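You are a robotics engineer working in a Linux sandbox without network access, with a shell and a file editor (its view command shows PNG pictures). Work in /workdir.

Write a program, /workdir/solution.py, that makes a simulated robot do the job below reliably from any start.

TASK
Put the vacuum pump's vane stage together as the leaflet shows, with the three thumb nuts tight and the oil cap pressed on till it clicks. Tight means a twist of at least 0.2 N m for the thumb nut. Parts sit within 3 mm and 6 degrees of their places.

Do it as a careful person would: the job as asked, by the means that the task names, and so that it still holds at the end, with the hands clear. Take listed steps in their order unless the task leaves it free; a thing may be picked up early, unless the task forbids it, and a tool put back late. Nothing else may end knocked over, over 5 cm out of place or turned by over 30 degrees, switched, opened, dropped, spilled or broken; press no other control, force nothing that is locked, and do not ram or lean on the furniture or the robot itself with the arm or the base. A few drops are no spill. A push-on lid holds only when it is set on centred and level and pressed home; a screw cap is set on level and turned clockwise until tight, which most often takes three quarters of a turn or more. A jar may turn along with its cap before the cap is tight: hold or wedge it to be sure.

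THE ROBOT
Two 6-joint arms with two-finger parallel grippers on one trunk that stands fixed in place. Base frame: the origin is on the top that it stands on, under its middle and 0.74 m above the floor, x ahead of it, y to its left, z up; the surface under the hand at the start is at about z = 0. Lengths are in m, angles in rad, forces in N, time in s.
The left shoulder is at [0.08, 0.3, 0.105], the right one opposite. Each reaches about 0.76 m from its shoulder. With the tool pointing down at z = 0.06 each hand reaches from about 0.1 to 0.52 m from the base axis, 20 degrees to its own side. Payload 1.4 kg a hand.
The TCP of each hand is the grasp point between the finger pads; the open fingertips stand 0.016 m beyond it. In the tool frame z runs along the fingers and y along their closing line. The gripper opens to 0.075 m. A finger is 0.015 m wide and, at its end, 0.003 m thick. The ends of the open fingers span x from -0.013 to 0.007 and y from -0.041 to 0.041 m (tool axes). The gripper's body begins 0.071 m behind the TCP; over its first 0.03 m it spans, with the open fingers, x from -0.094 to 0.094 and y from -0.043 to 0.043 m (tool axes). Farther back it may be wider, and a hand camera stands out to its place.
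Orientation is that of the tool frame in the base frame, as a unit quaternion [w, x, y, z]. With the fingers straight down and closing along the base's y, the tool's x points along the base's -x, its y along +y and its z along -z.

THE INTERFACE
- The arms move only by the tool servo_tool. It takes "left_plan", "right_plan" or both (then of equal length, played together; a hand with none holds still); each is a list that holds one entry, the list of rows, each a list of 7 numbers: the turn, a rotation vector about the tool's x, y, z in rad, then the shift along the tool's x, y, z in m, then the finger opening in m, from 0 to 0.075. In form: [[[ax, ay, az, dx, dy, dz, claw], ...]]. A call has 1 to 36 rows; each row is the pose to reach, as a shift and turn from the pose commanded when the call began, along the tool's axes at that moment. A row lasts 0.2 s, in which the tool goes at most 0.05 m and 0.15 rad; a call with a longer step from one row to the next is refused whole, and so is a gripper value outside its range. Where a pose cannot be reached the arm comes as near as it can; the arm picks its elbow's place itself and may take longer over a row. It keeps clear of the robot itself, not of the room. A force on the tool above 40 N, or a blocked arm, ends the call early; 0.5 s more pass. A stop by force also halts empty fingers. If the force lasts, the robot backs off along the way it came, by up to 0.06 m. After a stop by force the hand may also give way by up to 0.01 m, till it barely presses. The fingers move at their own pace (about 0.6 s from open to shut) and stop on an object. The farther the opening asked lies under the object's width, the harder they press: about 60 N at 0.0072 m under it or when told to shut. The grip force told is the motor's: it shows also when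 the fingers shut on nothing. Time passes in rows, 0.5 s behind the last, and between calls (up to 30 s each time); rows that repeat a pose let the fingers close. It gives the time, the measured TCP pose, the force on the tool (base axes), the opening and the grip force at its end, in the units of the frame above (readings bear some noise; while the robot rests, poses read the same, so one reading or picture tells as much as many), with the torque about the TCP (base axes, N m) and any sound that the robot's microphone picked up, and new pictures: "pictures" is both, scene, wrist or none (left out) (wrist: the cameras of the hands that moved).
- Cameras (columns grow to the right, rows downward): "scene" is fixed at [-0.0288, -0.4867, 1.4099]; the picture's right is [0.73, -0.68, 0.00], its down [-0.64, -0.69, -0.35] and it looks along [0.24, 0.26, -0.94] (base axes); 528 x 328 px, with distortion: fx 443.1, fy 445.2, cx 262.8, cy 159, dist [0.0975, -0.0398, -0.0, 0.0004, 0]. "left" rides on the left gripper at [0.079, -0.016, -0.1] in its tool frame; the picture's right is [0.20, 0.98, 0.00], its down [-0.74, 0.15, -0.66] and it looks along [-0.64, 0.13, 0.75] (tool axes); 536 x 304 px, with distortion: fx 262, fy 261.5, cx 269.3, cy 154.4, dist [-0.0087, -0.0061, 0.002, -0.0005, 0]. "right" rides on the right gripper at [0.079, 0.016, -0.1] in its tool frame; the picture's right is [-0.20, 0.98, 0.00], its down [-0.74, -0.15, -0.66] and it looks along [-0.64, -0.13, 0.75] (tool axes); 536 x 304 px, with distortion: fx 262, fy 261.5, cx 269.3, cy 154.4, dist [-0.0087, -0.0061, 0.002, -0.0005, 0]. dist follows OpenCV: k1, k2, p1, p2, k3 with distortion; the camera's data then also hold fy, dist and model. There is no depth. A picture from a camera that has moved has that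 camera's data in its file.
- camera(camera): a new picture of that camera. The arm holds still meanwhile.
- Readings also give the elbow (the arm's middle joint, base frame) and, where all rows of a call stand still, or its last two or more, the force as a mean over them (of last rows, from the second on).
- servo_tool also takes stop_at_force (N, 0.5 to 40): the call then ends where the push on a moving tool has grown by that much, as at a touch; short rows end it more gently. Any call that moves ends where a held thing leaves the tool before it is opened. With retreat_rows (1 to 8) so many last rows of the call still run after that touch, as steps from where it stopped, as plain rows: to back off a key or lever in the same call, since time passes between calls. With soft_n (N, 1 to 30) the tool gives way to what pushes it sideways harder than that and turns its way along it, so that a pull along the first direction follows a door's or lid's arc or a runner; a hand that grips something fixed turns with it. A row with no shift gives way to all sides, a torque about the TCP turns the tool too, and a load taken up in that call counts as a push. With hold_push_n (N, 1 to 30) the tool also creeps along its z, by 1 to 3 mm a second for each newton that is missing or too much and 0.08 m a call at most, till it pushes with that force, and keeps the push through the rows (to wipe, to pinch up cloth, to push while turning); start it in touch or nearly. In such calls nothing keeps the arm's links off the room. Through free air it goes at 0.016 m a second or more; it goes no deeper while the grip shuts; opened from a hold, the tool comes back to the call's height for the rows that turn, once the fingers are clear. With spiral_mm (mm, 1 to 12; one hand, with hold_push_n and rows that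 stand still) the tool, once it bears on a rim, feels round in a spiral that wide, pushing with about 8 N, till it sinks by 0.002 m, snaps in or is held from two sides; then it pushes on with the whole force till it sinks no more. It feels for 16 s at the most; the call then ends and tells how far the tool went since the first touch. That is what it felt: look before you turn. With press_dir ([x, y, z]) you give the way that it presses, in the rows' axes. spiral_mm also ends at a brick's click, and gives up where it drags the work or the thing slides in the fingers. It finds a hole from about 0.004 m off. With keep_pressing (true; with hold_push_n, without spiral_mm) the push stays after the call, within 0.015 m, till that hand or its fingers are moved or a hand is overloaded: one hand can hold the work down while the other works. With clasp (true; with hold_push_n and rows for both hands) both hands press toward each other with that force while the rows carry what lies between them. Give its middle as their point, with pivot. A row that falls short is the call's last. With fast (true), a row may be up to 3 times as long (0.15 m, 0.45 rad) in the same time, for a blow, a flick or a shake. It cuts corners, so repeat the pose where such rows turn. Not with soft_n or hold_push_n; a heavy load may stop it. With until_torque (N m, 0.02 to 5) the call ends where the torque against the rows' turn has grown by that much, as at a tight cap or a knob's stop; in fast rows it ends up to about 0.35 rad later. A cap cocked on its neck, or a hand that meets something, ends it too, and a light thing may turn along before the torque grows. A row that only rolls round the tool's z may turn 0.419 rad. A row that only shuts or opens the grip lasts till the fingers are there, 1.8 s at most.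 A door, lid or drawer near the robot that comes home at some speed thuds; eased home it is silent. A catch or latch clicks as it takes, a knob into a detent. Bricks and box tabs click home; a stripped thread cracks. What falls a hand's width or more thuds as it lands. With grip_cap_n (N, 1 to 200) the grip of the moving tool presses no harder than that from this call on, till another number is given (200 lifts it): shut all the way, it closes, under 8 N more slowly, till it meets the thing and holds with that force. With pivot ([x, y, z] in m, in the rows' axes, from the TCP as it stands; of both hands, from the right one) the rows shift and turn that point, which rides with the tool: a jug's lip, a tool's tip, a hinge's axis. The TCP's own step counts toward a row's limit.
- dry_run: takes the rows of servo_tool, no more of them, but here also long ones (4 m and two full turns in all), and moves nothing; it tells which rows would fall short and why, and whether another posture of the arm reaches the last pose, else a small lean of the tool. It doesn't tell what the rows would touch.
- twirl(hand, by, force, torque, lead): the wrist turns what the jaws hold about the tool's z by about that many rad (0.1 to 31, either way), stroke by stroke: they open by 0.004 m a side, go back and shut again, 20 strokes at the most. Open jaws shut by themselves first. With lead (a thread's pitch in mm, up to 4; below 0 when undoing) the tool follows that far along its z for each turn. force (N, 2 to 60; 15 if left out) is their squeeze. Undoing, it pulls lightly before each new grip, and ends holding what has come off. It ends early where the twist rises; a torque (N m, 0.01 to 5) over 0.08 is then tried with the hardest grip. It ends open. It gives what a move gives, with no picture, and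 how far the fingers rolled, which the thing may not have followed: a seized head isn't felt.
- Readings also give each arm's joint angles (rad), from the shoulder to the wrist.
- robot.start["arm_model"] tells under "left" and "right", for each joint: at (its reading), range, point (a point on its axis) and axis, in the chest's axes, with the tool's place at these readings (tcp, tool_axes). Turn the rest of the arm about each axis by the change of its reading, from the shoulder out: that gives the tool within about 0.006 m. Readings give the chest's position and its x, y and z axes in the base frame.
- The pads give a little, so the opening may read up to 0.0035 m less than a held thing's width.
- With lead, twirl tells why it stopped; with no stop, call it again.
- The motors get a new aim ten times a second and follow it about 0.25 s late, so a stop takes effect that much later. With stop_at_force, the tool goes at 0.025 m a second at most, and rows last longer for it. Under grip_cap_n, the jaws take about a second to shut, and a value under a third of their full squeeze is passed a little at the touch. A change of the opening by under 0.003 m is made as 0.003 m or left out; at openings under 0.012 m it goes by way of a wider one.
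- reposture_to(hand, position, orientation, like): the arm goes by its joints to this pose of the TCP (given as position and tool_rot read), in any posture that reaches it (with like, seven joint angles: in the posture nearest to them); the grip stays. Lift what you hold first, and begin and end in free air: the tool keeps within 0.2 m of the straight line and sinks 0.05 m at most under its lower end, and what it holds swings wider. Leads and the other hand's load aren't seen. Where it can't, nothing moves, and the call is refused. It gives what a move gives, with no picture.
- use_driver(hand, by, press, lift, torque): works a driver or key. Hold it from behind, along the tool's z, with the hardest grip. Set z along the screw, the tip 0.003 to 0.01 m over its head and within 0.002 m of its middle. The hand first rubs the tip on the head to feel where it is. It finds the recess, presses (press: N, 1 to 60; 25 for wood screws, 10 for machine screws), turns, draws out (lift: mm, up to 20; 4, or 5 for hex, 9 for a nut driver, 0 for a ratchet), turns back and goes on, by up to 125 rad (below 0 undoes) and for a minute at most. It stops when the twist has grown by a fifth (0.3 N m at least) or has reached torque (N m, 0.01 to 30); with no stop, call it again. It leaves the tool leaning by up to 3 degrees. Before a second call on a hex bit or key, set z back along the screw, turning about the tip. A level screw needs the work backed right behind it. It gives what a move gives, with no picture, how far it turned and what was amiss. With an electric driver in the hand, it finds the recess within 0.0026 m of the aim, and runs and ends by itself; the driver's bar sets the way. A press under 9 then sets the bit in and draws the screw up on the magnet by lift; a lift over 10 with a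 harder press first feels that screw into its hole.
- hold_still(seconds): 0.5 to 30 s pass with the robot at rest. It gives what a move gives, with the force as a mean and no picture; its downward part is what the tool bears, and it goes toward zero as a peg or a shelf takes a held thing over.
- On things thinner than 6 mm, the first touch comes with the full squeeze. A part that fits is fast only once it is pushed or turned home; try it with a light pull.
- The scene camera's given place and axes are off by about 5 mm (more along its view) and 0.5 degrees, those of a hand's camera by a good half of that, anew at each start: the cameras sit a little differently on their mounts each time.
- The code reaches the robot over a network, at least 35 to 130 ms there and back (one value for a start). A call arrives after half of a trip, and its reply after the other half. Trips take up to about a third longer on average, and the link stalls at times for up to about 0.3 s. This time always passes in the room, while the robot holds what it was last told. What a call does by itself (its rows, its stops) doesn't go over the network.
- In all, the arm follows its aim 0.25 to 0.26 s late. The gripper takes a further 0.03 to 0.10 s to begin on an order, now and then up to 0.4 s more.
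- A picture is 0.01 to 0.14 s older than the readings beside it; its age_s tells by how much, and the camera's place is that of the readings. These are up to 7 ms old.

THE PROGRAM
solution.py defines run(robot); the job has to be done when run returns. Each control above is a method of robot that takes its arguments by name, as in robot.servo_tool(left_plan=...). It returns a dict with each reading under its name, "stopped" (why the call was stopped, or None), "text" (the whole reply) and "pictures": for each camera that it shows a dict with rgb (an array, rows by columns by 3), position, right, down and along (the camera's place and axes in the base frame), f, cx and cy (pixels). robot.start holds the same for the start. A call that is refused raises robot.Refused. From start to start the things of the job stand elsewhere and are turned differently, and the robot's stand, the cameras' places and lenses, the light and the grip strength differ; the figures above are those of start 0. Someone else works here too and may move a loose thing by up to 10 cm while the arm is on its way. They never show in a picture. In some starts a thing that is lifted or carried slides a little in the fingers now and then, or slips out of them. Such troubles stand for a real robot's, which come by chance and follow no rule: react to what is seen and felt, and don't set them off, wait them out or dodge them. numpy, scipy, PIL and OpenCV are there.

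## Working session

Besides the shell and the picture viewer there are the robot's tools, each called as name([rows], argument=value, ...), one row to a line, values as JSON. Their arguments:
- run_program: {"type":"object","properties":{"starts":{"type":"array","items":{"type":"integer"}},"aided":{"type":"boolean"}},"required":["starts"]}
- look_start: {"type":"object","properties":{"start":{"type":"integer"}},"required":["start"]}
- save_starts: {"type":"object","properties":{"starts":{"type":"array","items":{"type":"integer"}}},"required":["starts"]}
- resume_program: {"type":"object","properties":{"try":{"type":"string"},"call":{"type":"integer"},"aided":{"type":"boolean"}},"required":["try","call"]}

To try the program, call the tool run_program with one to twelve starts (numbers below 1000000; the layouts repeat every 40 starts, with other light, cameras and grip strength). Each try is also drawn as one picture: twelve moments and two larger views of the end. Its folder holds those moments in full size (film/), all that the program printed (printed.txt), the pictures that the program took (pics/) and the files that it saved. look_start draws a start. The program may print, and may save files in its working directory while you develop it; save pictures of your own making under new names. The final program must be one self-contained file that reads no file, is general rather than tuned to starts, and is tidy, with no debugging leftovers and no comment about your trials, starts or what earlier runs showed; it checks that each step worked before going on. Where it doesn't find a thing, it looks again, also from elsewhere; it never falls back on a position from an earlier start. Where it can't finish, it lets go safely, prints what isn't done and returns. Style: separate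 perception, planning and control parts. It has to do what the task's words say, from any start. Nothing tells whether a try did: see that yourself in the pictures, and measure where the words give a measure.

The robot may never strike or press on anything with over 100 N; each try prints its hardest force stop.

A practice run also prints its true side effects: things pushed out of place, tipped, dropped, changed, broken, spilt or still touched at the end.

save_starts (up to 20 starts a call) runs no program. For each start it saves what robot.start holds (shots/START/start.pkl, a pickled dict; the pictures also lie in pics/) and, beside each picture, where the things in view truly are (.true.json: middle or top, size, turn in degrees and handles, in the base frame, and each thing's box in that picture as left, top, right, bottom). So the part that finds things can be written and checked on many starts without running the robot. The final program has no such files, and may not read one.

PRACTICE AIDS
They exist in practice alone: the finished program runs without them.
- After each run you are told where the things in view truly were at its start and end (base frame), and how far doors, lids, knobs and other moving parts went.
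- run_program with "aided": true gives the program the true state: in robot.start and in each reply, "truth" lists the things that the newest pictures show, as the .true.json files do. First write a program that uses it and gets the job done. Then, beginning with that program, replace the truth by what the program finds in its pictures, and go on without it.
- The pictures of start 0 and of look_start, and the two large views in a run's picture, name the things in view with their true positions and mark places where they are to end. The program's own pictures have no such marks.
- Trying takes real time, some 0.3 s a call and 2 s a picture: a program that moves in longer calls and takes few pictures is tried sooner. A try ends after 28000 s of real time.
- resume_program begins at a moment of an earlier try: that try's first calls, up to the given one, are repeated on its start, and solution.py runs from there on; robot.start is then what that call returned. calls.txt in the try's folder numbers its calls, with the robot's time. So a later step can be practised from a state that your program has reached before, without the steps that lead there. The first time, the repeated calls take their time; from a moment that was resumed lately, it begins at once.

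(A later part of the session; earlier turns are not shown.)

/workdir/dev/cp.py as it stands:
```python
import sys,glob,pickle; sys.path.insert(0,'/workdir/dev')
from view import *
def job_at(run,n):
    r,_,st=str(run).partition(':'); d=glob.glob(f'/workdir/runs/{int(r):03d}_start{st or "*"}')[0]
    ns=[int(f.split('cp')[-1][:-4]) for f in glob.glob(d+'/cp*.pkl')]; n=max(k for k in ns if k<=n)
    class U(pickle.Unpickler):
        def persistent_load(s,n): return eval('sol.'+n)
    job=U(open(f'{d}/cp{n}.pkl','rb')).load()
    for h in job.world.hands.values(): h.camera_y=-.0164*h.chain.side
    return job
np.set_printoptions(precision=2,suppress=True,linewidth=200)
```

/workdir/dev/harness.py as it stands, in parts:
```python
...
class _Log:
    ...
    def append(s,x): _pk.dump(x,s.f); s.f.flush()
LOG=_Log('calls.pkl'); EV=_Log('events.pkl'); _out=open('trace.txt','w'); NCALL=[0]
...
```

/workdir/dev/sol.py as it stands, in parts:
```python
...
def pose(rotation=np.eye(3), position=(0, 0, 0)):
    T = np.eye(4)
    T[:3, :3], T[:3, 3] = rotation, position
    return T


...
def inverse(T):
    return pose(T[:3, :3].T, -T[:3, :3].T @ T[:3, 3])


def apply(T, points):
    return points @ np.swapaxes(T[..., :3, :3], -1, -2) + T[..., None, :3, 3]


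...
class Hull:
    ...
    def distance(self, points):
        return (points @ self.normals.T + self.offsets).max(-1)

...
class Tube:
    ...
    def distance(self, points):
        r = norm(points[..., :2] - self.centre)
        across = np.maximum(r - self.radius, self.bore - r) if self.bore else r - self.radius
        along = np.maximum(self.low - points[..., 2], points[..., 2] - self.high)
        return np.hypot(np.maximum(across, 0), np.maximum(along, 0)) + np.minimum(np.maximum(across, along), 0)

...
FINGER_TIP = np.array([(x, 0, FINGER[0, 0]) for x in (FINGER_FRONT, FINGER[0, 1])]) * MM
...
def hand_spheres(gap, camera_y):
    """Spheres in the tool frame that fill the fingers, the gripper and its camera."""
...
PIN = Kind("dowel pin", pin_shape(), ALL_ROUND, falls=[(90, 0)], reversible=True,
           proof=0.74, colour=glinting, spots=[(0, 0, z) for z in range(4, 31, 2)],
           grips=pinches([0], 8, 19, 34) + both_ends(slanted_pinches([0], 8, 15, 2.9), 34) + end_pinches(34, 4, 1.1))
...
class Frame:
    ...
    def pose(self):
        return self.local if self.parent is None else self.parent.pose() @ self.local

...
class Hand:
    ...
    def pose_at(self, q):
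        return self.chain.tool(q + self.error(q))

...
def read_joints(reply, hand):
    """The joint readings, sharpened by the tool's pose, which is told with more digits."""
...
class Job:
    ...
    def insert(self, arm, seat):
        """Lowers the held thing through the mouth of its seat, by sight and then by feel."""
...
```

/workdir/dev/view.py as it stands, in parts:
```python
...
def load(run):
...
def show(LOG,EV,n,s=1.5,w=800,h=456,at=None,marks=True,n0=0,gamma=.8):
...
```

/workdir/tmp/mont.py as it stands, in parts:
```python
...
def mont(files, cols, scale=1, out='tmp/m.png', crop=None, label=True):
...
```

```bash
cd /workdir; for s in 36 37 7 12; do echo "== $s"; grep -B9 -e "fingers do not get" -e "passed its limit" runs/033_start$s/trace.txt | grep -e "at grip" -e "passed its" | awk '{printf "%s ", $0} /$/{c++} c%2==0{print ""}' | sed -E 's/at grip//g; s/  */ /g' | cut -c1-170 | head -6; grep -e "] grip dowel" -e TROUBLE -e TRUTH runs/033_start$s/trace.txt | sed -E 's/dowel pin//; s/aside 0.0//' | cut -c1-80 | head -12; done
```

```text
== 36
[53] [ 0.25 0.3 -0.66 -18.75 8.08 20.7 ] [55] servo_tool left rows 7 t 137.5 gap 0.0236 F [-1.9, 0.3, 4.3] M [-0.53, 0.23, -0.22] stopped in row 6 (left hand): the force 
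[61] [-0.52 -0.52 -0.36 -4.54 1.74 3.51] [63] [-0.5 -0.7 -0.09 -4.54 2.23 3.77] 
[96] [-1.24 -0.55 -1.27 -3.63 5.46 4.16] [98] [-1.3 -0.35 -0.89 -3.29 6.08 3.78] 
[16] grip  left yaw -93 pitch 10 10 8  open 24 room 8 0.03
[19] grip  left yaw -77 pitch 10 10 8  open 24 room 8 0.03
[27] TRUTH [([0.335, 0.3, 0.004], 90, 138.0)]
[27] TROUBLE it slipped out of the fingers
[34] grip  left yaw -62 pitch 9 10 8  open 24 room 9 0.03
[52] grip  left yaw -133 pitch -40 50 8  open 24 room 20 0.03
[63] TROUBLE the fingers do not get to it
[67] grip  left yaw -132 pitch -30 60 8  open 24 room 20 0.03
[83] TRUTH [([0.33, 0.305, 0.004], 90, -41.0), ([0.323, -0.009, 0.057], 1, -45.0
[83] TROUBLE it slipped out of the fingers
[89] grip  left yaw -132 pitch -40 50 8  open 24 room 23 0.03
[98] TROUBLE the fingers do not get to it
== 37
[74] [-0.31 -0.61 0.24 0.17 1.29 6.01] [76] [-0.27 -0.11 0.04 1.83 1.35 4.45] 
[78] [-0.41 -0.09 -0.15 1.8 1.23 3.99] [89] [ 0.39 -0.71 -0.25 0.28 -2.6 4.97] 
[91] [ 0.55 -0.71 0.04 0.14 -2.53 5.08] [93] [ 0.5 -0.64 -0.68 0.44 -2.51 4.91] 
[169] [ 0.18 -1.37 0.3 -8.4 -0.1 6.29] [171] [ 0.14 -1.37 0.27 -8.38 -0.08 6.22] 
[183] [ 1.59 -0.82 0.22 -3.47 -3.38 0.91] [185] [ 1.5 -0.89 0.28 -3.25 -3.43 0.98] 
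[195] [ 2.14 -0.92 1. -3.4 -8.69 1.74] [197] [ 2.13 -0.95 1.22 -3.37 -8.73 1.72] 
[31] grip  left yaw 0 pitch 10 10 8  open 24 room 8 0.03
[38] TRUTH [([0.445, 0.298, 0.004], 90, 98.0)]
[38] TROUBLE it slipped out of the fingers
[45] grip  left yaw -29 pitch 9 10 8  open 24 room 9 0.03
[64] grip  left yaw 8 pitch 45 -45 8  open 24 room 15 0.03
[69] grip  left yaw 15 pitch 48 -40 8  open 24 room 7 0.03
[78] TROUBLE the fingers do not get to it
[84] grip  left yaw 1 pitch 43 -45 8  open 24 room 13 0.03
[93] TROUBLE the fingers do not get to it
[99] grip  left yaw -82 pitch 10 0 34  open 50 room 17 0.03
[110] TRUTH [([0.413, 0.368, 0.004], 90, -55.0)]
[110] TROUBLE it slipped out of the fingers
== 7
[83] [-1.69 -1.13 -0.6 -2.07 7.78 3.96] [85] [-1.79 -1.25 -0.87 -2.04 7.32 3.75] 
[127] [ 0.83 0.19 -1.07 0.44 -4.91 2.7 ] [129] [ 0.64 0.02 -1.88 0.64 -4.89 2.83] 
[26] grip  left yaw -121 pitch 20 20 8  open 24 room 9 0.03
[36] TRUTH [([0.349, 0.113, 0.004], 90, 112.0)]
[36] TROUBLE it slipped out of the fingers
[57] grip  left yaw -106 pitch 19 20 8  open 24 room 9 0.03
[76] grip  left yaw -158 pitch -30 60 8  open 24 room 9 0.03
[85] TROUBLE the fingers do not get to it
[90] grip  left yaw 23 pitch 44 -45 8  open 12 room 0 0.03
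[93] grip  left yaw 23 pitch 43 -45 8  open 12 room -1 0.03
[106] TRUTH [([0.348, 0.116, 0.004], 90, 112.0)]
[106] TROUBLE it slipped out of the fingers
[115] TROUBLE no grip on it is left to try
[119] grip  left yaw 13 pitch 42 -45 8  open 18 room 5 0.03
== 12
[36] [-0.45 -0.85 -1.06 -3.39 0.6 -1.08] [37] [ 0.25 0.99 -0.06 3.1 -1.49 2.44] 
[16] grip  left yaw 15 pitch 10 10 8  open 24 room 8 0.03
[24] TRUTH []
[24] TROUBLE it slipped out of the fingers
[31] grip  left yaw 15 pitch 10 10 8  open 24 room 9 0.03
[37] TROUBLE the fingers do not get to it
[40] grip  left yaw -1 pitch 9 10 8  open 24 room 9 0.03
[57] grip  left yaw 50 pitch 9 10 8  open 24 room 9 0.03
[64] TRUTH [([0.466, 0.714, 0.004], 90, 25.0)]
[64] TROUBLE it slipped out of the fingers
[74] grip  left yaw 24 pitch 40 0 34  open 50 room 10 0.03
[93] grip  left yaw -51 pitch 45 -45 8  open 24 room 22 0.03
[99] grip  left yaw -57 pitch 43 -45 8  open 24 room 24 0.03
```

```bash
cd /workdir; cat > tmp/d2.py <<'E'
import sys; sys.path.insert(0,'/workdir/dev')
from cp import *
ims=[]
for st,ns,cpn in ((36,(55,63,98),80),(37,(78,93,171,185,197),108),(7,(85,129),104)):
    job=job_at(f'33:{st}',cpn); p=job.planner; h=job.world.hands['left']; LOG,EV=load(f'33:{st}')
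    for n in ns:
        r=LOG[n][2]; q=read_joints(r,h); e=[e for e in EV if e['ev']=='follow' and e['n']==n]; T=h.pose_at(q)
        sp=hand_spheres(r['left_finger_gap'],h.camera_y); c=apply(T,sp[:,:3]); z=c[:,2]-sp[:,3]
        D=[(round((t.shape.distance(apply(inverse(t.pose()),c))-sp[:,3]).min()*1e3),t.name[:5]) for t in job.world.things if t.kind is not PIN]
        print(st,n,q,'miss',q-e[0]['marks'][-1] if e else '','tips',(apply(T,FINGER_TIP)[:,2]*1e3).round(),'cam',round(z[-6:-2].min()*1e3),min(D),r['left_ft_force'],r['left_ft_torque'])
        if n in (55,63,78,171,185,85): ims.append(show(LOG,EV,n,1.1,590,334))
mont(ims,3,1,'/workdir/tmp/a.png')
E
python tmp/d2.py
```

```text
36 55 [ 0.56  0.03  2.55  0.49  2.28 -1.72] miss [-0.   -0.02 -0.    0.04  0.   -0.  ] tips [14.  6.] cam 62 (22, 'pin r') [-1.9, 0.3, 4.3] [-0.53, 0.23, -0.22]
36 63 [ 0.57  0.02  2.57  0.46  2.29 -1.73] miss [ 0.   -0.01 -0.01  0.03  0.01  0.01] tips [15.  7.] cam 63 (21, 'pin r') [-3.5, 1.8, 10.9] [-1.08, 0.72, -0.41]
36 98 [ 0.56  0.01  2.58  0.48  2.28 -1.73] miss [ 0.   -0.02 -0.    0.05  0.01  0.  ] tips [15.  7.] cam 62 (26, 'pin r') [-7.5, 2.6, 15.7] [-1.71, 0.9, -0.83]
37 78 [-0.1   0.01  2.53 -0.31  1.39  0.21] miss [-0.   -0.02  0.    0.02 -0.    0.  ] tips [ 4. 13.] cam 6 (10, 'pin r') [-3.6, -0.8, 2.4] [0.02, 0.06, 0.03]
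37 93 [ 0.18  0.09  2.36 -0.04  1.95  0.03] miss [ 0.   -0.02 -0.    0.02  0.   -0.01] tips [ 4. 12.] cam 10 (12, 'pin r') [-4.5, -0.8, 7.3] [-0.1, 0.07, -0.09]
37 171 [-1.53  0.37  2.14  1.07  0.94  0.87] miss [-0.   -0.01 -0.02  0.05 -0.02 -0.01] tips [18. 10.] cam 67 (131, 'rotor') [-1.4, -0.2, 9.0] [0.88, 0.76, 0.13]
37 185 [-1.47  0.24  2.2   0.98  1.08  1.01] miss [-0.    0.    0.    0.02 -0.01 -0.  ] tips [10.  4.] cam 72 (129, 'pin r') [-0.9, -0.2, 2.6] [0.01, 0.02, 0.0]
37 197 [-1.41  0.41  2.01  1.22  1.17  1.11] miss [-0.   -0.   -0.    0.05  0.    0.  ] tips [14.  8.] cam 86 (129, 'rotor') [-1.7, 1.0, 5.1] [0.06, 0.04, 0.03]
7 85 [ 0.9   0.16  2.31  0.51  2.01 -1.82] miss [ 0.01 -0.01  0.    0.04  0.03  0.  ] tips [9. 2.] cam 72 (12, 'rotor') [-4.4, 2.0, 4.7] [0.09, 0.05, 0.05]
7 129 [0.85 0.39 1.91 0.88 2.37 1.16] miss [ 0.01 -0.   -0.    0.02  0.02 -0.01] tips [ 6. 14.] cam 8 (1, 'rotor') [-1.6, -1.0, 4.2] [0.03, 0.0, 0.01]
```

View /workdir/tmp/a.png

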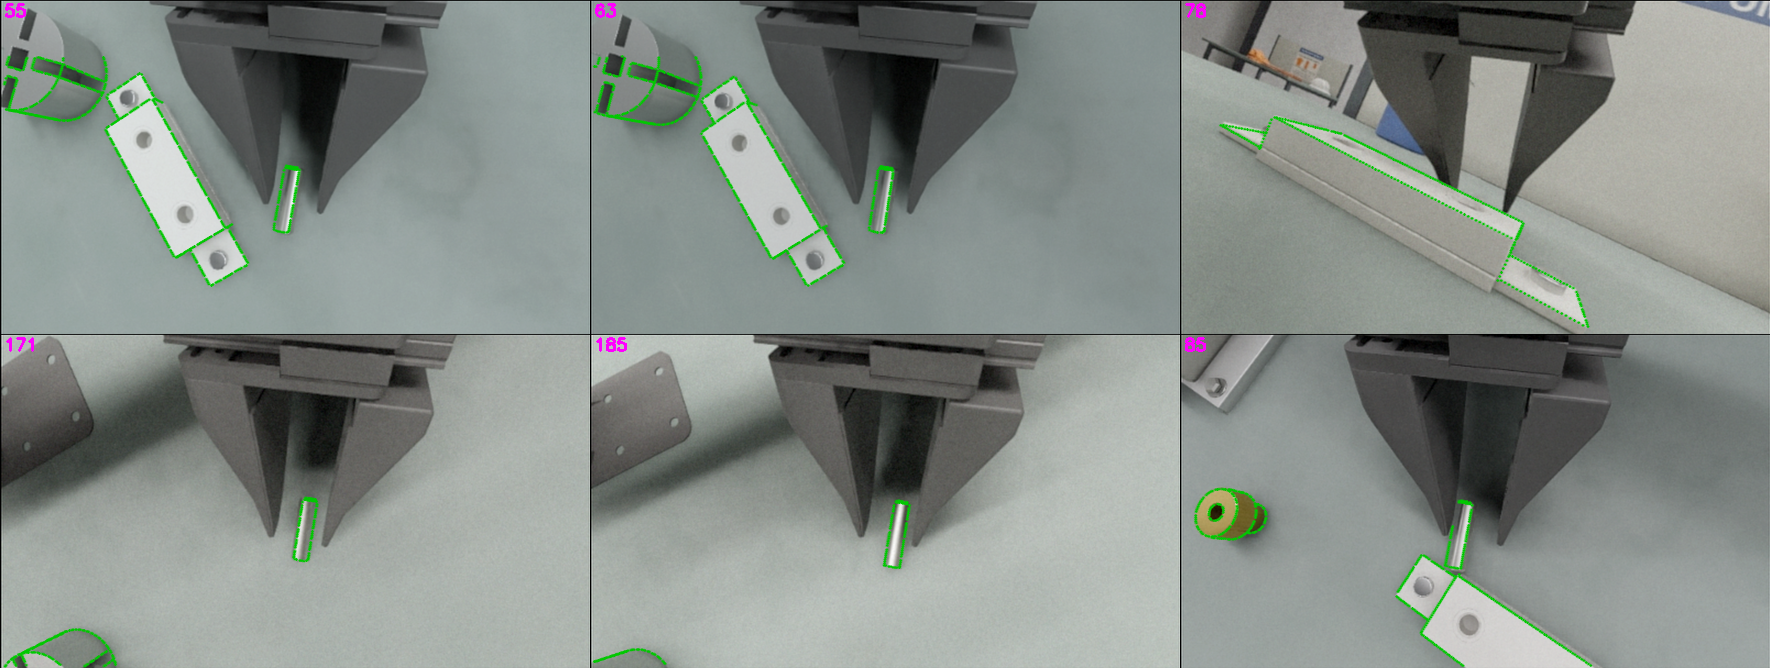

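```bash
cd /workdir; wc -l src/*.py; cat src/25_kinds.py
```

```text
    28 src/00_head.py
     2 src/01_trace.py
   131 src/10_geometry.py
   288 src/20_shapes.py
   136 src/25_kinds.py
   373 src/30_perception.py
   259 src/35_world.py
   314 src/50_planning.py
   220 src/60_control.py
   430 src/70_job.py
  2181 total
ALL_ROUND = np.arange(0, 360, 15)
PITCHES = (-38, -30, -20, -10, 0, 10, 20, 30, 40, 50)
SWEEP = 0.019  # how far off its middle the wide open fingers may come down on a small thing
SLANTS = (-90, -70, -55, -45, -40, 45, 50, 60, 70, 80, 90)


def pinches(yaws, width, floor, top, at=(0, 0), cost=0.0, pitches=PITCHES, wall=False):
    """Ways to pinch a thing from above between two heights: (tool pose in the thing, width, cost).
    The fingers close level, across the yaw, and may lean about their closing line. On a curved
    wall the middle of the pads, which widen backward, goes to the given spot."""
    found = []
    for yaw, pitch in itertools.product(np.asarray(yaws) * DEG, np.asarray(pitches) * DEG):
        beyond = ((top - floor) / 2 - FINGER_FRONT * abs(np.sin(pitch))) / np.cos(pitch)
        aside = wall * (top - floor) / 2 * np.tan(40 * DEG - pitch)
        tool = (shift(np.array([*at, (top + floor) / 2]) * MM) @ spin(Z, yaw) @ shift(-aside * MM, 0, 0)
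                @ spin(Y, -pitch) @ DOWN @ shift(0, 0, (beyond - FINGER[0, 0]) * MM))
        found.append((tool, width * MM, cost))
    return found


def slanted_pinches(yaws, width, floor, depth):
    """Pinches that suit a thing both standing and lying, and so can turn it from one to the other. The
    fingertips reach down its axis to the floor, and past the axis by the depth."""
    found = []
    for yaw, pitch in itertools.product(np.asarray(yaws) * DEG, SLANTS):
        tool, side = spin(Y, -pitch * DEG) @ DOWN, np.sign(pitch)
        x, _, z = apply(tool, FINGER_TIP).T
        found.append((spin(Z, yaw) @ shift(side * (depth * MM - max(side * x)), 0, floor * MM - min(z)) @ tool, width * MM, 3.0))
    return found


def end_pinches(length, radius, floor, roll=0):
    """Pinches on the two ends of a lying thing."""
    lying = shift(0, 0, radius * MM) @ spin(X, np.pi / 2) @ spin(Z, roll * DEG) @ shift(0, 0, -length / 2 * MM)
    return [(inverse(lying) @ tool, width, 4.0) for tool, width, _ in pinches((0, 180), length, floor, 2 * radius, pitches=(-20, 0, 20, 40))]


def from_below(grips, height):
    """The same grips from the other end of a thing."""
    return [(shift(0, 0, height * MM) @ spin(X, np.pi) @ tool, width, cost + 1) for tool, width, cost in grips]


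def any_colour(r, g, b):
    return r >= 0


def brass(r, g, b):
    return (g > 1.18 * b) & (r > g) & (g > 0.7 * r)


def red(r, g, b):
    return r > 1.3 * g


def brown(r, g, b):
    return r > 1.16 * g


def glinting(r, g, b):
    """Thin streaks that are brighter than what lies beside them."""
    return g > 1.15 * cv2.morphologyEx(g, cv2.MORPH_OPEN, np.ones((13, 13)))


class Kind:
    """A kind of thing.
    turns: the turns about its axis that change nothing. Each of them repeats the given grips.
    sweeps: grips that may also begin off its middle, so that the fingers draw it out of a tight spot.
    falls: the tilts and rolls in which it may lie after a fall; reversible: its two ends are alike.
    crowns: the places on top where to press it. weight: in kg.
    proof, colour, spots: what a find must show: a share of its outline, and a colour at some spots
    (or not that colour, if it is plain)."""

    def __init__(self, name, shape, turns=(0,), grips=(), sweeps=(), falls=(), reversible=False, crowns=((0, 0),),
                 weight=0.0, proof=0.7, colour=any_colour, spots=None, plain=False):
        self.name, self.shape, self.reversible, self.weight = name, shape, reversible, weight
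        self.turns, self.round = spin(Z, np.asarray(turns) * DEG), len(turns) > 4
        grips = [(*grip, 0.0) for grip in grips]
        grips += [(tool, width, cost + 6, aside) for tool, width, cost in sweeps for aside in (-SWEEP, SWEEP)]
        self.grips = np.array([turn @ grip[0] for turn in self.turns for grip in grips])
        self.widths, self.costs, self.asides = (np.tile([grip[k] for grip in grips], len(turns)) for k in (1, 2, 3))
        self.rests = [self.resting(tilt * DEG, roll * DEG) for tilt, roll in [(0, 0), *falls]]
        self.crowns = np.array([(x * MM, y * MM, shape.corners[:, 2].max()) for x, y in crowns])
        around = shape.middle + 0.4 * shape.radius * np.array(list(itertools.product((-1, 0, 1), repeat=3)))
        self.proof, self.colour, self.plain = proof, colour, plain
        self.spots = around if spots is None else np.array(spots) * MM

    def resting(self, tilt, roll):
        """Its pose on a level top."""
        T = spin(X, tilt) @ spin(Z, roll) @ shift(-self.shape.middle * Z)
        return shift(0, 0, -self.shape.lowest(T)) @ T

    def yaws(self, rest):
        """The yaws in which it looks different when it rests so. A reversible thing lies top toward the robot."""
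        if abs(rest[2, 2]) < 0.99:
            return -np.arange(0, np.pi if self.reversible else 2 * np.pi, 3.5 * MM / self.shape.radius)
        return np.zeros(1) if self.round else np.arange(0, 2 * np.pi / len(self.turns), 4.5 * MM / self.shape.radius)


def both_ends(grips, height):
    return grips + from_below(grips, height)


LEAFLET = Kind("leaflet", leaflet_shape(), proof=0.92)
PUMP = Kind("pump base", pump_shape(), proof=0.75)
PIN_RACK = Kind("pin rack", rack_shape(15, 38, 14.8, 60), (0, 180), proof=0.82, colour=brown,
                spots=[(0, -19, 20), (0, 19, 20)], plain=True)
VANE_RACK = Kind("vane rack", rack_shape(16, 74, 12.5, 94), (0, 180), proof=0.74, colour=brown,
                 spots=np.add(VANE_PLACES, (0, 0, 20)))
PIN = Kind("dowel pin", pin_shape(), ALL_ROUND, falls=[(90, 0)], reversible=True,
           proof=0.74, colour=glinting, spots=[(0, 0, z) for z in range(4, 31, 2)],
           grips=pinches([0], 8, 19, 34) + both_ends(slanted_pinches([0], 8, 15, 2.9), 34) + end_pinches(34, 4, 1.1))
ROTOR = Kind("rotor", rotor_shape(), (0, 90, 180, 270), crowns=[(11, 11), (-11, -11)], weight=0.3,
             falls=[(90, roll) for roll in (0, 22, 45, 68)], reversible=True,
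             grips=pinches((30, 45, 60), 52, 10, 28) + both_ends(slanted_pinches((30, 60), 52, 8, 9), 28))
RING = Kind("stator ring", ring_shape(), crowns=[(30, 17), (0, 34), (-34, 0), (0, -34), (30, -17)], weight=0.5, grips=[
    grip for a in (30, 90, 150, 165, 180, 195, 210, 270, 330)
    for grip in pinches((a - 90, a + 90), 11, 15, 28, 32.9 * np.array([np.cos(a * DEG), np.sin(a * DEG)]), wall=True)])
VANE = Kind("vane", vane_shape(), (0, 180), falls=[(90, 0), (90, 90)], reversible=True,
            colour=brown, spots=[(0, 0, 9), (0, 0, 18)],
            grips=pinches([0], 5.6, 17, 27) + pinches([90], 15.4, 17, 27, cost=1.5)
            + end_pinches(27, 2.8, 1.1) + end_pinches(27, 7.7, 3, roll=90)
            + both_ends(slanted_pinches([0], 5.6, 14.5, 6) + slanted_pinches([90], 15.4, 14.5, 1.8), 27))
COVER = Kind("end cover", cover_shape(), (0, 120, 240), weight=0.13, grips=pinches(range(0, 120, 15), 27.5, 11, 23))
NUT = Kind("thumb nut", nut_shape(), ALL_ROUND, falls=[(90, 0), (68.3, 0), (180, 0)], colour=brass,
           grips=pinches([0], 26, 9, 22) + slanted_pinches([0], 26, 9, 8) + end_pinches(22, 13, 5)
           + from_below(pinches([0], 26, 2, 11) + slanted_pinches([0], 26, 2, 8), 22),
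           sweeps=pinches([0], 26, 11, 22, pitches=PITCHES[:4]))
CAP = Kind("oil cap", cap_shape(), ALL_ROUND, falls=[(90, 0), (180, 0)], colour=red,
           grips=both_ends(pinches([0], 22, 4, 16) + slanted_pinches([0], 22, 4, 7), 16) + end_pinches(16, 11, 4),
           sweeps=pinches([0], 22, 6, 16, pitches=PITCHES[:4]))
NUT_STEP = 5 * DEG
NUT_SWEEPS = [np.array([grip[0] for grip in pinches(np.arange(720, 0, -NUT_STEP / DEG), 26, 9, 22, pitches=[pitch])])
              for pitch in (15, 25, 5, 35)]
NUT_OPENING = 0.042
FINGERTIPS = np.array([grip[0] for grip in pinches(ALL_ROUND, 0, 0, 0, pitches=(0, 10, 20, 30))])
CONTENTS = {PIN_RACK: (PIN, PIN_PLACES), VANE_RACK: (VANE, VANE_PLACES)}
```

```bash
cd /workdir; cat src/50_planning.py
```

```text
# ======================================================================================
# Planning: free space, routes, and the choice of arm and grip
# ======================================================================================

def stand_shape():
    """The mast between the arms, and their feet."""
    s = Shape()
    s.cylinder(0, 0, 20, 0, 700)
    s.cylinder(0, 0, 36, 0, 60)
    for y in (-300, 300):
        s.cylinder(60, y, 28, 0, 130)
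        s.solids.append(Hull([np.array([60 + r * np.cos(a), y + r * np.sin(a) + 71 * np.sign(np.sin(a)), z]) * MM
                              for a in np.arange(1, 16, 2) * np.pi / 8 for r, z in ((25, 0), (25, 48), (12, 64))]))
    return s.finish()


STAND = stand_shape()
PARKED = np.array([-0.8, -0.25, 1.55, 1.4, np.pi / 2, 0])
HAND_BULK = np.array([[0, 0, -0.03], [-0.04, 0, -0.09], [0.04, 0, -0.09]])
EASY_LOW = np.maximum(JOINT_LOW, [-2.3, -0.5, 0.55, -2, 0.5, -3])
NATURAL_DOWN = unit(np.array([0.176, 0, 1]))  # in the tool frame, as the hand works best leaning a little
APPROACH = 0.03  # the height from which the fingers come down on a thing


class Seat:
    """A place for a thing, in the frame of the thing that takes it. Heights count from that place: the
    thing meets the first rim at mouth, and the fingers let go at release. push is in N."""

    def __init__(self, kind, parent, local, mouth=0.0, release=0.0, push=0.0):
        self.kind, self.parent, self.local, self.push = kind, parent, local, push
        self.mouth, self.release, self.entry = mouth * MM, release * MM, (mouth + 16) * MM
        self.thing, self.done = None, False

    def pose(self, height=0.0):
        return shift(0, 0, height) @ (np.eye(4) if self.parent is None else self.parent.pose()) @ self.local

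    def offset(self, thing):
        """The turn and shift from the seat to the thing along the base's axes, less the turn that a round
        thing doesn't show."""
        T = inverse(self.pose()) @ thing.pose()
        return np.kron(np.eye(2), self.pose()[:3, :3]) @ untwist(T @ spin(Z, -yaw_of(T)) if thing.kind.round else T)


def ease(q):
    """Like joint_margin, but it also keeps the arm from folding onto itself or stretching straight."""
    return np.minimum(joint_margin(q), np.nan_to_num((q - EASY_LOW).min(-1), nan=-1.0))


def is_parked(hand):
    return abs(hand.q - PARKED).max() < 0.1


def between(waypoints, step=0.03):
    """Joint vectors along straight lines through the waypoints, the first one included."""
    parts = [np.asarray(waypoints[:1])]
    for a, b in zip(waypoints, waypoints[1:]):
        parts.append(np.linspace(a, b, int(abs((b - a) * [1, 1, 1, 0.7, 0.6, 0.4]).max() / step) + 2)[1:])
    return np.concatenate(parts)


class Planner:
    def __init__(self, world):
        self.world, self.random = world, np.random.default_rng(0)

    @staticmethod
    def link_spheres(points):
        """Spheres along the upper arm, the forearm and the wrist."""
        centres = [points[..., a, :] + t * (points[..., a + 1, :] - points[..., a, :])
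                   for a, ts in ((1, (0.25, 0.5, 0.75, 1)), (2, (0.25, 0.5, 0.75, 1)), (3, (1,))) for t in ts]
        return np.stack(centres, -2), np.full(len(centres), 0.045)

    @staticmethod
    def with_load(hand, spheres, ignore, pad):
        """Some spheres of a hand, and more on the skin of what it holds."""
        if hand.held is None or hand.held is ignore:
            return spheres
        skin = apply(hand.held.local, hand.held.shape.skin)
        return np.r_[spheres, np.c_[skin, np.full(len(skin), pad)]]

    def elbow_room(self, hand, q, ignore=None):
        """The least distance of the hand from its own upper arm, and of both from the stand."""
        T, points, _ = hand.chain.links(q)
        guard = self.with_load(hand, guard_spheres(hand.camera_y), ignore, 0.015)
        centres, upper_arm = apply(T, guard[:, :3]), np.linspace(points[:, 1], points[:, 2], 14, axis=1)
        distance = np.minimum(norm(centres[:, :, None] - upper_arm[:, None]).min(2) - 0.03, STAND.distance(centres))
        links, radii = self.link_spheres(points)
        return np.minimum((distance - guard[:, 3]).min(1), (STAND.solids[0].distance(links) - radii).min(1))

    def clearance(self, hand, q, gap, ignore=None, alone=False, table=True):
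        """The least distance of the arm and its load from the table, the things and the other arm."""
        T, points, _ = hand.chain.links(q + hand.error(q))
        own, (links, link_radii) = self.with_load(hand, hand_spheres(gap, hand.camera_y), ignore, 0), self.link_spheres(points)
        centres, radii = np.concatenate([apply(T, own[:, :3]), links[:, 3:]], 1), np.r_[own[:, 3], link_radii[3:]]
        least = (centres[..., 2] - radii).min(1) if table else np.ones(len(q))
        for other in () if alone else set(self.world.hands.values()) - {hand}:
            T_other, points, _ = other.chain.links(other.q)
            bulk = np.r_[self.link_spheres(points)[0], apply(T_other, HAND_BULK)]
            least = np.minimum(least, (norm(centres[:, :, None] - bulk) - radii[:, None] - 0.075).min((1, 2)))
        for thing in self.world.things:
            if thing is not hand.held and thing is not ignore:
                local = apply(inverse(thing.pose()), centres)
                near = norm(local - thing.shape.middle) - radii < thing.shape.radius + 0.03
                if near.any():
                    distance = np.ones(near.shape)
                    distance[near] = thing.shape.distance(local[near])
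                    least = np.minimum(least, (distance - radii).min(1))
        return least

    @staticmethod
    def raised(hand, q, height):
        """The joints with the tool lifted by shoulder and elbow alone."""
        q = q.copy()
        for _ in range(4):
            J = hand.chain.jacobian(q, hand.chain.tool(q)[:3, 3])[3:, 1:3]
            q[1:3] += np.linalg.solve(J.T @ J + 1e-3 * np.eye(2), J.T @ Z * height / 4)
        return np.clip(q, EASY_LOW + 0.03, JOINT_HIGH - 0.03)

    def is_free(self, hand, path, gap, care):
        """Whether the path keeps its distance from all else, or near its ends no less than there."""
        tcp = hand.chain.tool(path)[:, :3, 3]
        leeway = [0.2 * care * np.maximum(norm(tcp - tcp[k]) - 0.03, 0) - 0.002 / care for k in (0, -1)]

        def enough(room, wanted):
            return (room >= np.minimum(care * wanted, np.minimum(room[0] + leeway[0], room[-1] + leeway[1]))).all()
        return enough(self.elbow_room(hand, path), 0.025) and enough(self.clearance(hand, path, gap), 0.014)

    def route(self, hand, goal, gap):
        """A free path of joint vectors from where the arm is to the goal."""
        ways = [[self.raised(hand, hand.q + share * (goal - hand.q), h) for h in (0.03, 0.06, 0.1, 0.15)] for share in (0, 0.5, 1)]
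        detours = [[]] + [[via] for via in ways[0] + ways[1] + ways[2]] + [[a, b] for a in ways[0] + ways[1] for b in ways[2]]
        detours.sort(key=lambda vias: len(between([hand.q, *vias, goal])))
        for _ in range(60):
            via = self.raised(hand, (hand.q + goal) / 2 + self.random.normal(0, [0.4, 0.4, 0.3, 0.4, 0.2, 0.6]), 0.12)
            detours.append([ways[0][1]] * self.random.integers(2) + [via] + [ways[2][1]] * self.random.integers(2))
        for care, vias in itertools.product((1.0, 0.5), detours):
            path = between([hand.q, *vias, goal])
            if self.is_free(hand, path, gap, care):
                return path
        raise Trouble("there is no free way for the arm")

    def cost(self, hand, tools, rises, gap, ignore, least=-0.002, leeway=0.0):
        """How awkward each tool pose is, if the tool also has to reach the rises straight above it. It needs
        a least clearance; a leeway (in rad) lets it come nearer to the limits of joints and lean."""
        q = np.array([hand.joints_for(shift(0, 0, rise) @ tools) for rise in rises])
        margin, lean = ease(q).min(0), angle_between(tools[..., :3, :3] @ NATURAL_DOWN, -Z)
        cost, usable = np.full(margin.shape, np.inf), (margin > 0.07 - leeway) & (lean < 58 * DEG + leeway)
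        if usable.any():
            room = self.clearance(hand, q[0][usable], gap, ignore, alone=True)
            elbow_room = np.min([self.elbow_room(hand, level[usable], ignore) for level in q], axis=0)
            cost[usable] = np.where((room > least) & (elbow_room > least / 2 - 0.004),
                                    30 * np.maximum(0.25 - margin[usable], 0) ** 2 + 4000 * np.maximum(0.03 - elbow_room, 0) ** 2
                                    + 0.004 / (np.clip(room, 0, 0.012) + 0.001) - 3000 * np.minimum(room, 0) + lean[usable] ** 2, np.inf)
        return cost

    def grip_costs(self, hand, thing, seat=None):
        """The cost of each grip on a thing, where it is or in a seat. Rows: its turns; columns: its grips."""
        kind, cost = thing.kind, thing.kind.costs / 2
        T, rise, play = (seat.pose(seat.release), seat.entry - seat.release, 0.005) if seat else (thing.pose(), APPROACH, 0.007)
        if seat is None and hand in thing.barred:
            cost[thing.barred[hand]] = np.inf
        for width, aside in np.unique(np.c_[kind.widths, kind.asides], axis=0):
            same, aside = (kind.widths == width) & (kind.asides == aside), 0 if seat else aside
            cost[same] += self.cost(hand, T @ kind.grips[same] @ shift(0, aside, 0), (0, rise), width + 2 * abs(aside) + play,
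                                    thing, 0.0 if seat else -0.002)
        return cost.reshape(len(kind.turns), -1)

    def grips(self, things, seat):
        """The ways to carry one of the things to a seat in one grip, best first: (thing, hand, grip index)."""
        options = []
        for hand in self.world.hands.values():
            picking = np.array([self.grip_costs(hand, thing) for thing in things])
            if np.isfinite(picking).any():
                cost = (picking + self.grip_costs(hand, things[0], seat).min(0)).reshape(len(things), -1)
                options += [(cost[i, k], things[i], hand, k) for i, k in np.argwhere(np.isfinite(cost))]
        return [option[1:] for option in sorted(options, key=lambda option: option[0])]

    def free_places(self, thing, near):
        """Places on the table with room for a thing, in the order of their detour on its way to a point."""
        places = np.mgrid[0.2:0.48:0.03, -0.5:0.51:0.03, 0:1].reshape(3, -1).T
        room = np.minimum(STAND.distance(places + 0.003 * Z), self.world.distance(places + 0.003 * Z, but=thing))
        places = places[room > thing.shape.radius + 0.03]
        return places[np.argsort(norm(places - thing.middle()) + norm(places - near))]

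    def spare_seat(self, thing, seat):
        """A free place on the table, standing or lying, that the thing can be brought to and from which it
        gets to its seat with the least fuss."""
        def holds(where):
            return np.concatenate([self.grip_costs(hand, thing, where).min(0) for hand in self.world.hands.values()])
        kind, held = thing.kind, isinstance(thing.parent, Hand)
        spares = [Seat(kind, None, shift(place) @ spin(Z, self.random.uniform(0, 2 * np.pi)) @ rest)
                  for place in self.free_places(thing, (seat or thing).pose()[:3, 3])[:80:2] for rest in kind.rests[:2]]
        there = np.array([holds(spare) for spare in spares])
        onward, transfer = (there + (holds(seat) if seat else 0)).min(1), (there[:, None] + there).min(2)
        for _ in range(2):
            onward = np.minimum(onward, (transfer + onward).min(1) + 3)
        total = onward + (0 if held else (there + holds(None)).min(1))
        for k in np.argsort(total)[:np.isfinite(total).sum()]:
            if not held or self.best_turn(thing.parent, spares[k]) is not None:
                return spares[k]
        thing.barred = {}
        raise Trouble("there is no way to grip it")

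    def fingertips_on(self, hand, thing):
        """The pose in the thing at which the shut fingertips touch the highest place of its top."""
        crown = thing.kind.crowns[apply(thing.pose(), thing.kind.crowns)[:, 2].argmax()]
        cost = self.cost(hand, thing.pose() @ shift(crown + 0.002 * Z) @ FINGERTIPS, (0, APPROACH), 0.0, thing)
        if np.isinf(cost.min()):
            raise Trouble("the fingertips cannot get on top of it")
        return shift(crown) @ FINGERTIPS[(cost + abs(FINGERTIPS[:, 2, 0])).argmin()]

    def viewpoint(self, hand, point, distance, unlike, axis):
        """A tool pose from which the camera sees a point well: from above, along an axis, and from
        another side than before."""
        tools = (spin(Z, ALL_ROUND * DEG)[:, None] @ spin(Y, -np.array(PITCHES) * DEG) @ DOWN).reshape(-1, 4, 4)
        ray = hand.camera.local[:3, :3] @ unit(np.array([0, -0.28, 1]))
        tools[:, :3, 3] = point - tools[:, :3, :3] @ (hand.camera.local[:3, 3] + distance * ray)
        rays = tools[:, :3, :3] @ ray
        cost = self.cost(hand, tools, (0,), 0.075, None, 0.035) + angle_between(rays, -Z) ** 2 + 1.2 * (1 - (rays @ axis) ** 2)
        cost += 0.1 * np.nan_to_num(abs(hand.joints_for(tools) - hand.q).max(1))
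        cost += 40 * np.maximum(tools[:, 0, 3] - 0.48, 0)  # other things may stand at the back of the bench
        for eye in unlike:
            cost += 3 * np.exp(-(angle_between(rays, point - eye) / 0.4) ** 2)
        return tools[cost.argmin()] if np.isfinite(cost.min()) else None

    def stroke(self, nut, seat):
        """A hand, and a long clockwise run of grips on a nut that it can sweep through, in the seat's frame."""
        options = []
        for grips, hand in itertools.product(NUT_SWEEPS, self.world.hands.values()):
            free = self.cost(hand, seat.pose() @ grips, (0, APPROACH), NUT_OPENING, nut, 0.003) < 2.5
            run = max(np.split(grips, np.flatnonzero(~free)), key=len)[1:]
            options.append((hand, run[max(0, len(run) - 36) // 2:][:36]))
        hand, run = max(options, key=lambda option: min(len(option[1]), 30) - is_parked(option[0]))
        if len(run) < 6:
            raise Trouble("the fingers have no room to turn it")
        return hand, run

    def best_turn(self, hand, seat):
        """The turn in the seat that suits the hand that holds the thing; None if it is out of reach."""
        thing = hand.held
        tools = seat.pose(seat.release) @ thing.kind.turns @ inverse(thing.local)
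        cost = self.cost(hand, tools, (0, seat.entry - seat.release), hand.gap + 0.005, thing, -0.003, leeway=0.07)
        return thing.kind.turns[cost.argmin()] if np.isfinite(cost.min()) else None


class Reach:
    """One way for a hand to take a thing: how wide it opens, the height from which it comes down, which
    is clear of all around, and the room that the fingers have on the way."""

    def __init__(self, planner, thing, hand, k):
        self.planner, self.thing, self.hand, self.k = planner, thing, hand, k
        plays = np.arange(0.002, 0.0081, 0.0015)
        gaps = np.minimum(thing.kind.widths[k] + 2 * (abs(thing.kind.asides[k]) + plays), 0.075)
        self.opening = gaps[np.minimum([self.room_at([0], gap)[0] for gap in gaps], plays).argmax()]
        heights = np.arange(6) * APPROACH / 2
        rooms = self.room_at(heights, self.opening)
        best = 2 + np.minimum(rooms[2:], 0.012).argmax()
        self.height, self.room = heights[best], rooms[:best + 1].min()

    def pose(self, height=0.0):
        kind = self.thing.kind
        return shift(0, 0, height) @ self.thing.pose() @ kind.grips[self.k] @ shift(0, kind.asides[self.k], 0)

    def joints(self, heights):
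        return self.hand.joints_for(np.array([self.pose(height) for height in heights]))

    def room_at(self, heights, gap):
        q = self.joints(heights)
        return np.where(ease(q) > 0, self.planner.clearance(self.hand, np.nan_to_num(q), gap, self.thing, alone=True, table=False), -1)


class Lookout:
    """Chooses from where to look for things: high postures in which the camera looks nearly straight down."""

    def __init__(self, world, planner):
        self.world, self.planner = world, planner
        cells = np.mgrid[0:0.7:0.025, -0.8:0.81:0.025, 0.02:0.03].reshape(3, -1).T
        reach = np.min([norm(cells - hand.chain.base) for hand in world.hands.values()], axis=0)
        self.cells = cells[(reach < 0.68) & (STAND.distance(cells) > 0.02)]
        hand = world.hands["left"]
        q = planner.random.uniform([-1.9, -0.4, 1.0, 0.9, 0.7, -1.95], [0.9, 0.4, 2.0, 1.45, 2.4, 1.95], (30000, 6))
        tool = hand.chain.tool(q)
        self.postures = q[(abs(tool[:, 2, 3] - 0.32) < 0.05) & (tool[:, 1, 3] > 0.02)
                          & ((tool @ hand.camera.local)[:, 2, 2] < -0.85)][:400]

    @staticmethod
    def close_to(point):
        """The place where a thing was lost, and a ring of places to which it may have rolled."""
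        ring = point + 0.15 * spin(Z, np.arange(7) * 2 * np.pi / 7)[:, :3, 0]
        return [point, *ring[in_work_area(ring)]]

    def expectation(self, near=None):
        """How likely each cell is to hold a missing thing: close to where it was, or among the others."""
        known = [thing.pose()[:2, 3] for thing in self.world.things if thing.parent is None]
        middle = np.mean([(0.3, 0.0)] * 2 + known, axis=0)
        likely = np.exp(-0.5 * norm((self.cells[:, :2] - middle) / [0.3, 0.4]) ** 2)
        return likely if near is None else likely + 200 * np.exp(-0.5 * (norm(self.cells - near) / 0.08) ** 2)

    def coverage(self, hand, q, kinds):
        """For each kind, posture and cell: how well a thing that stands there would show, from 0 to 1."""
        cameras = hand.pose_at(q) @ hand.camera.local
        seen = (self.cells - cameras[:, None, :3, 3]) @ cameras[:, :3, :3]
        room, sharpness = room_in_view(seen), np.clip((0.66 - norm(seen)) / 0.16, 0, 1)
        return np.array([np.clip((room - min(kind.shape.radius, 0.07)) / 0.04 + 0.3, 0, 1) * sharpness for kind in kinds])

    def next_view(self, kinds, wanted):
        """The hand and posture that show most of the wanted cells for the least travel."""
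        options = []
        for hand in self.world.hands.values():
            gain = np.einsum("kpc,kc->p", self.coverage(hand, self.postures, kinds), wanted)
            gain *= np.minimum(self.planner.clearance(hand, self.postures, 0.0, alone=True),
                               self.planner.elbow_room(hand, self.postures)) > 0.04
            gain /= 1 + 0.06 * abs(self.postures - hand.q).max(1) + 0.3 * is_parked(hand)
            options.append((gain.max(), hand, self.postures[gain.argmax()]))
        return max(options, key=lambda option: option[0])[1:]
```

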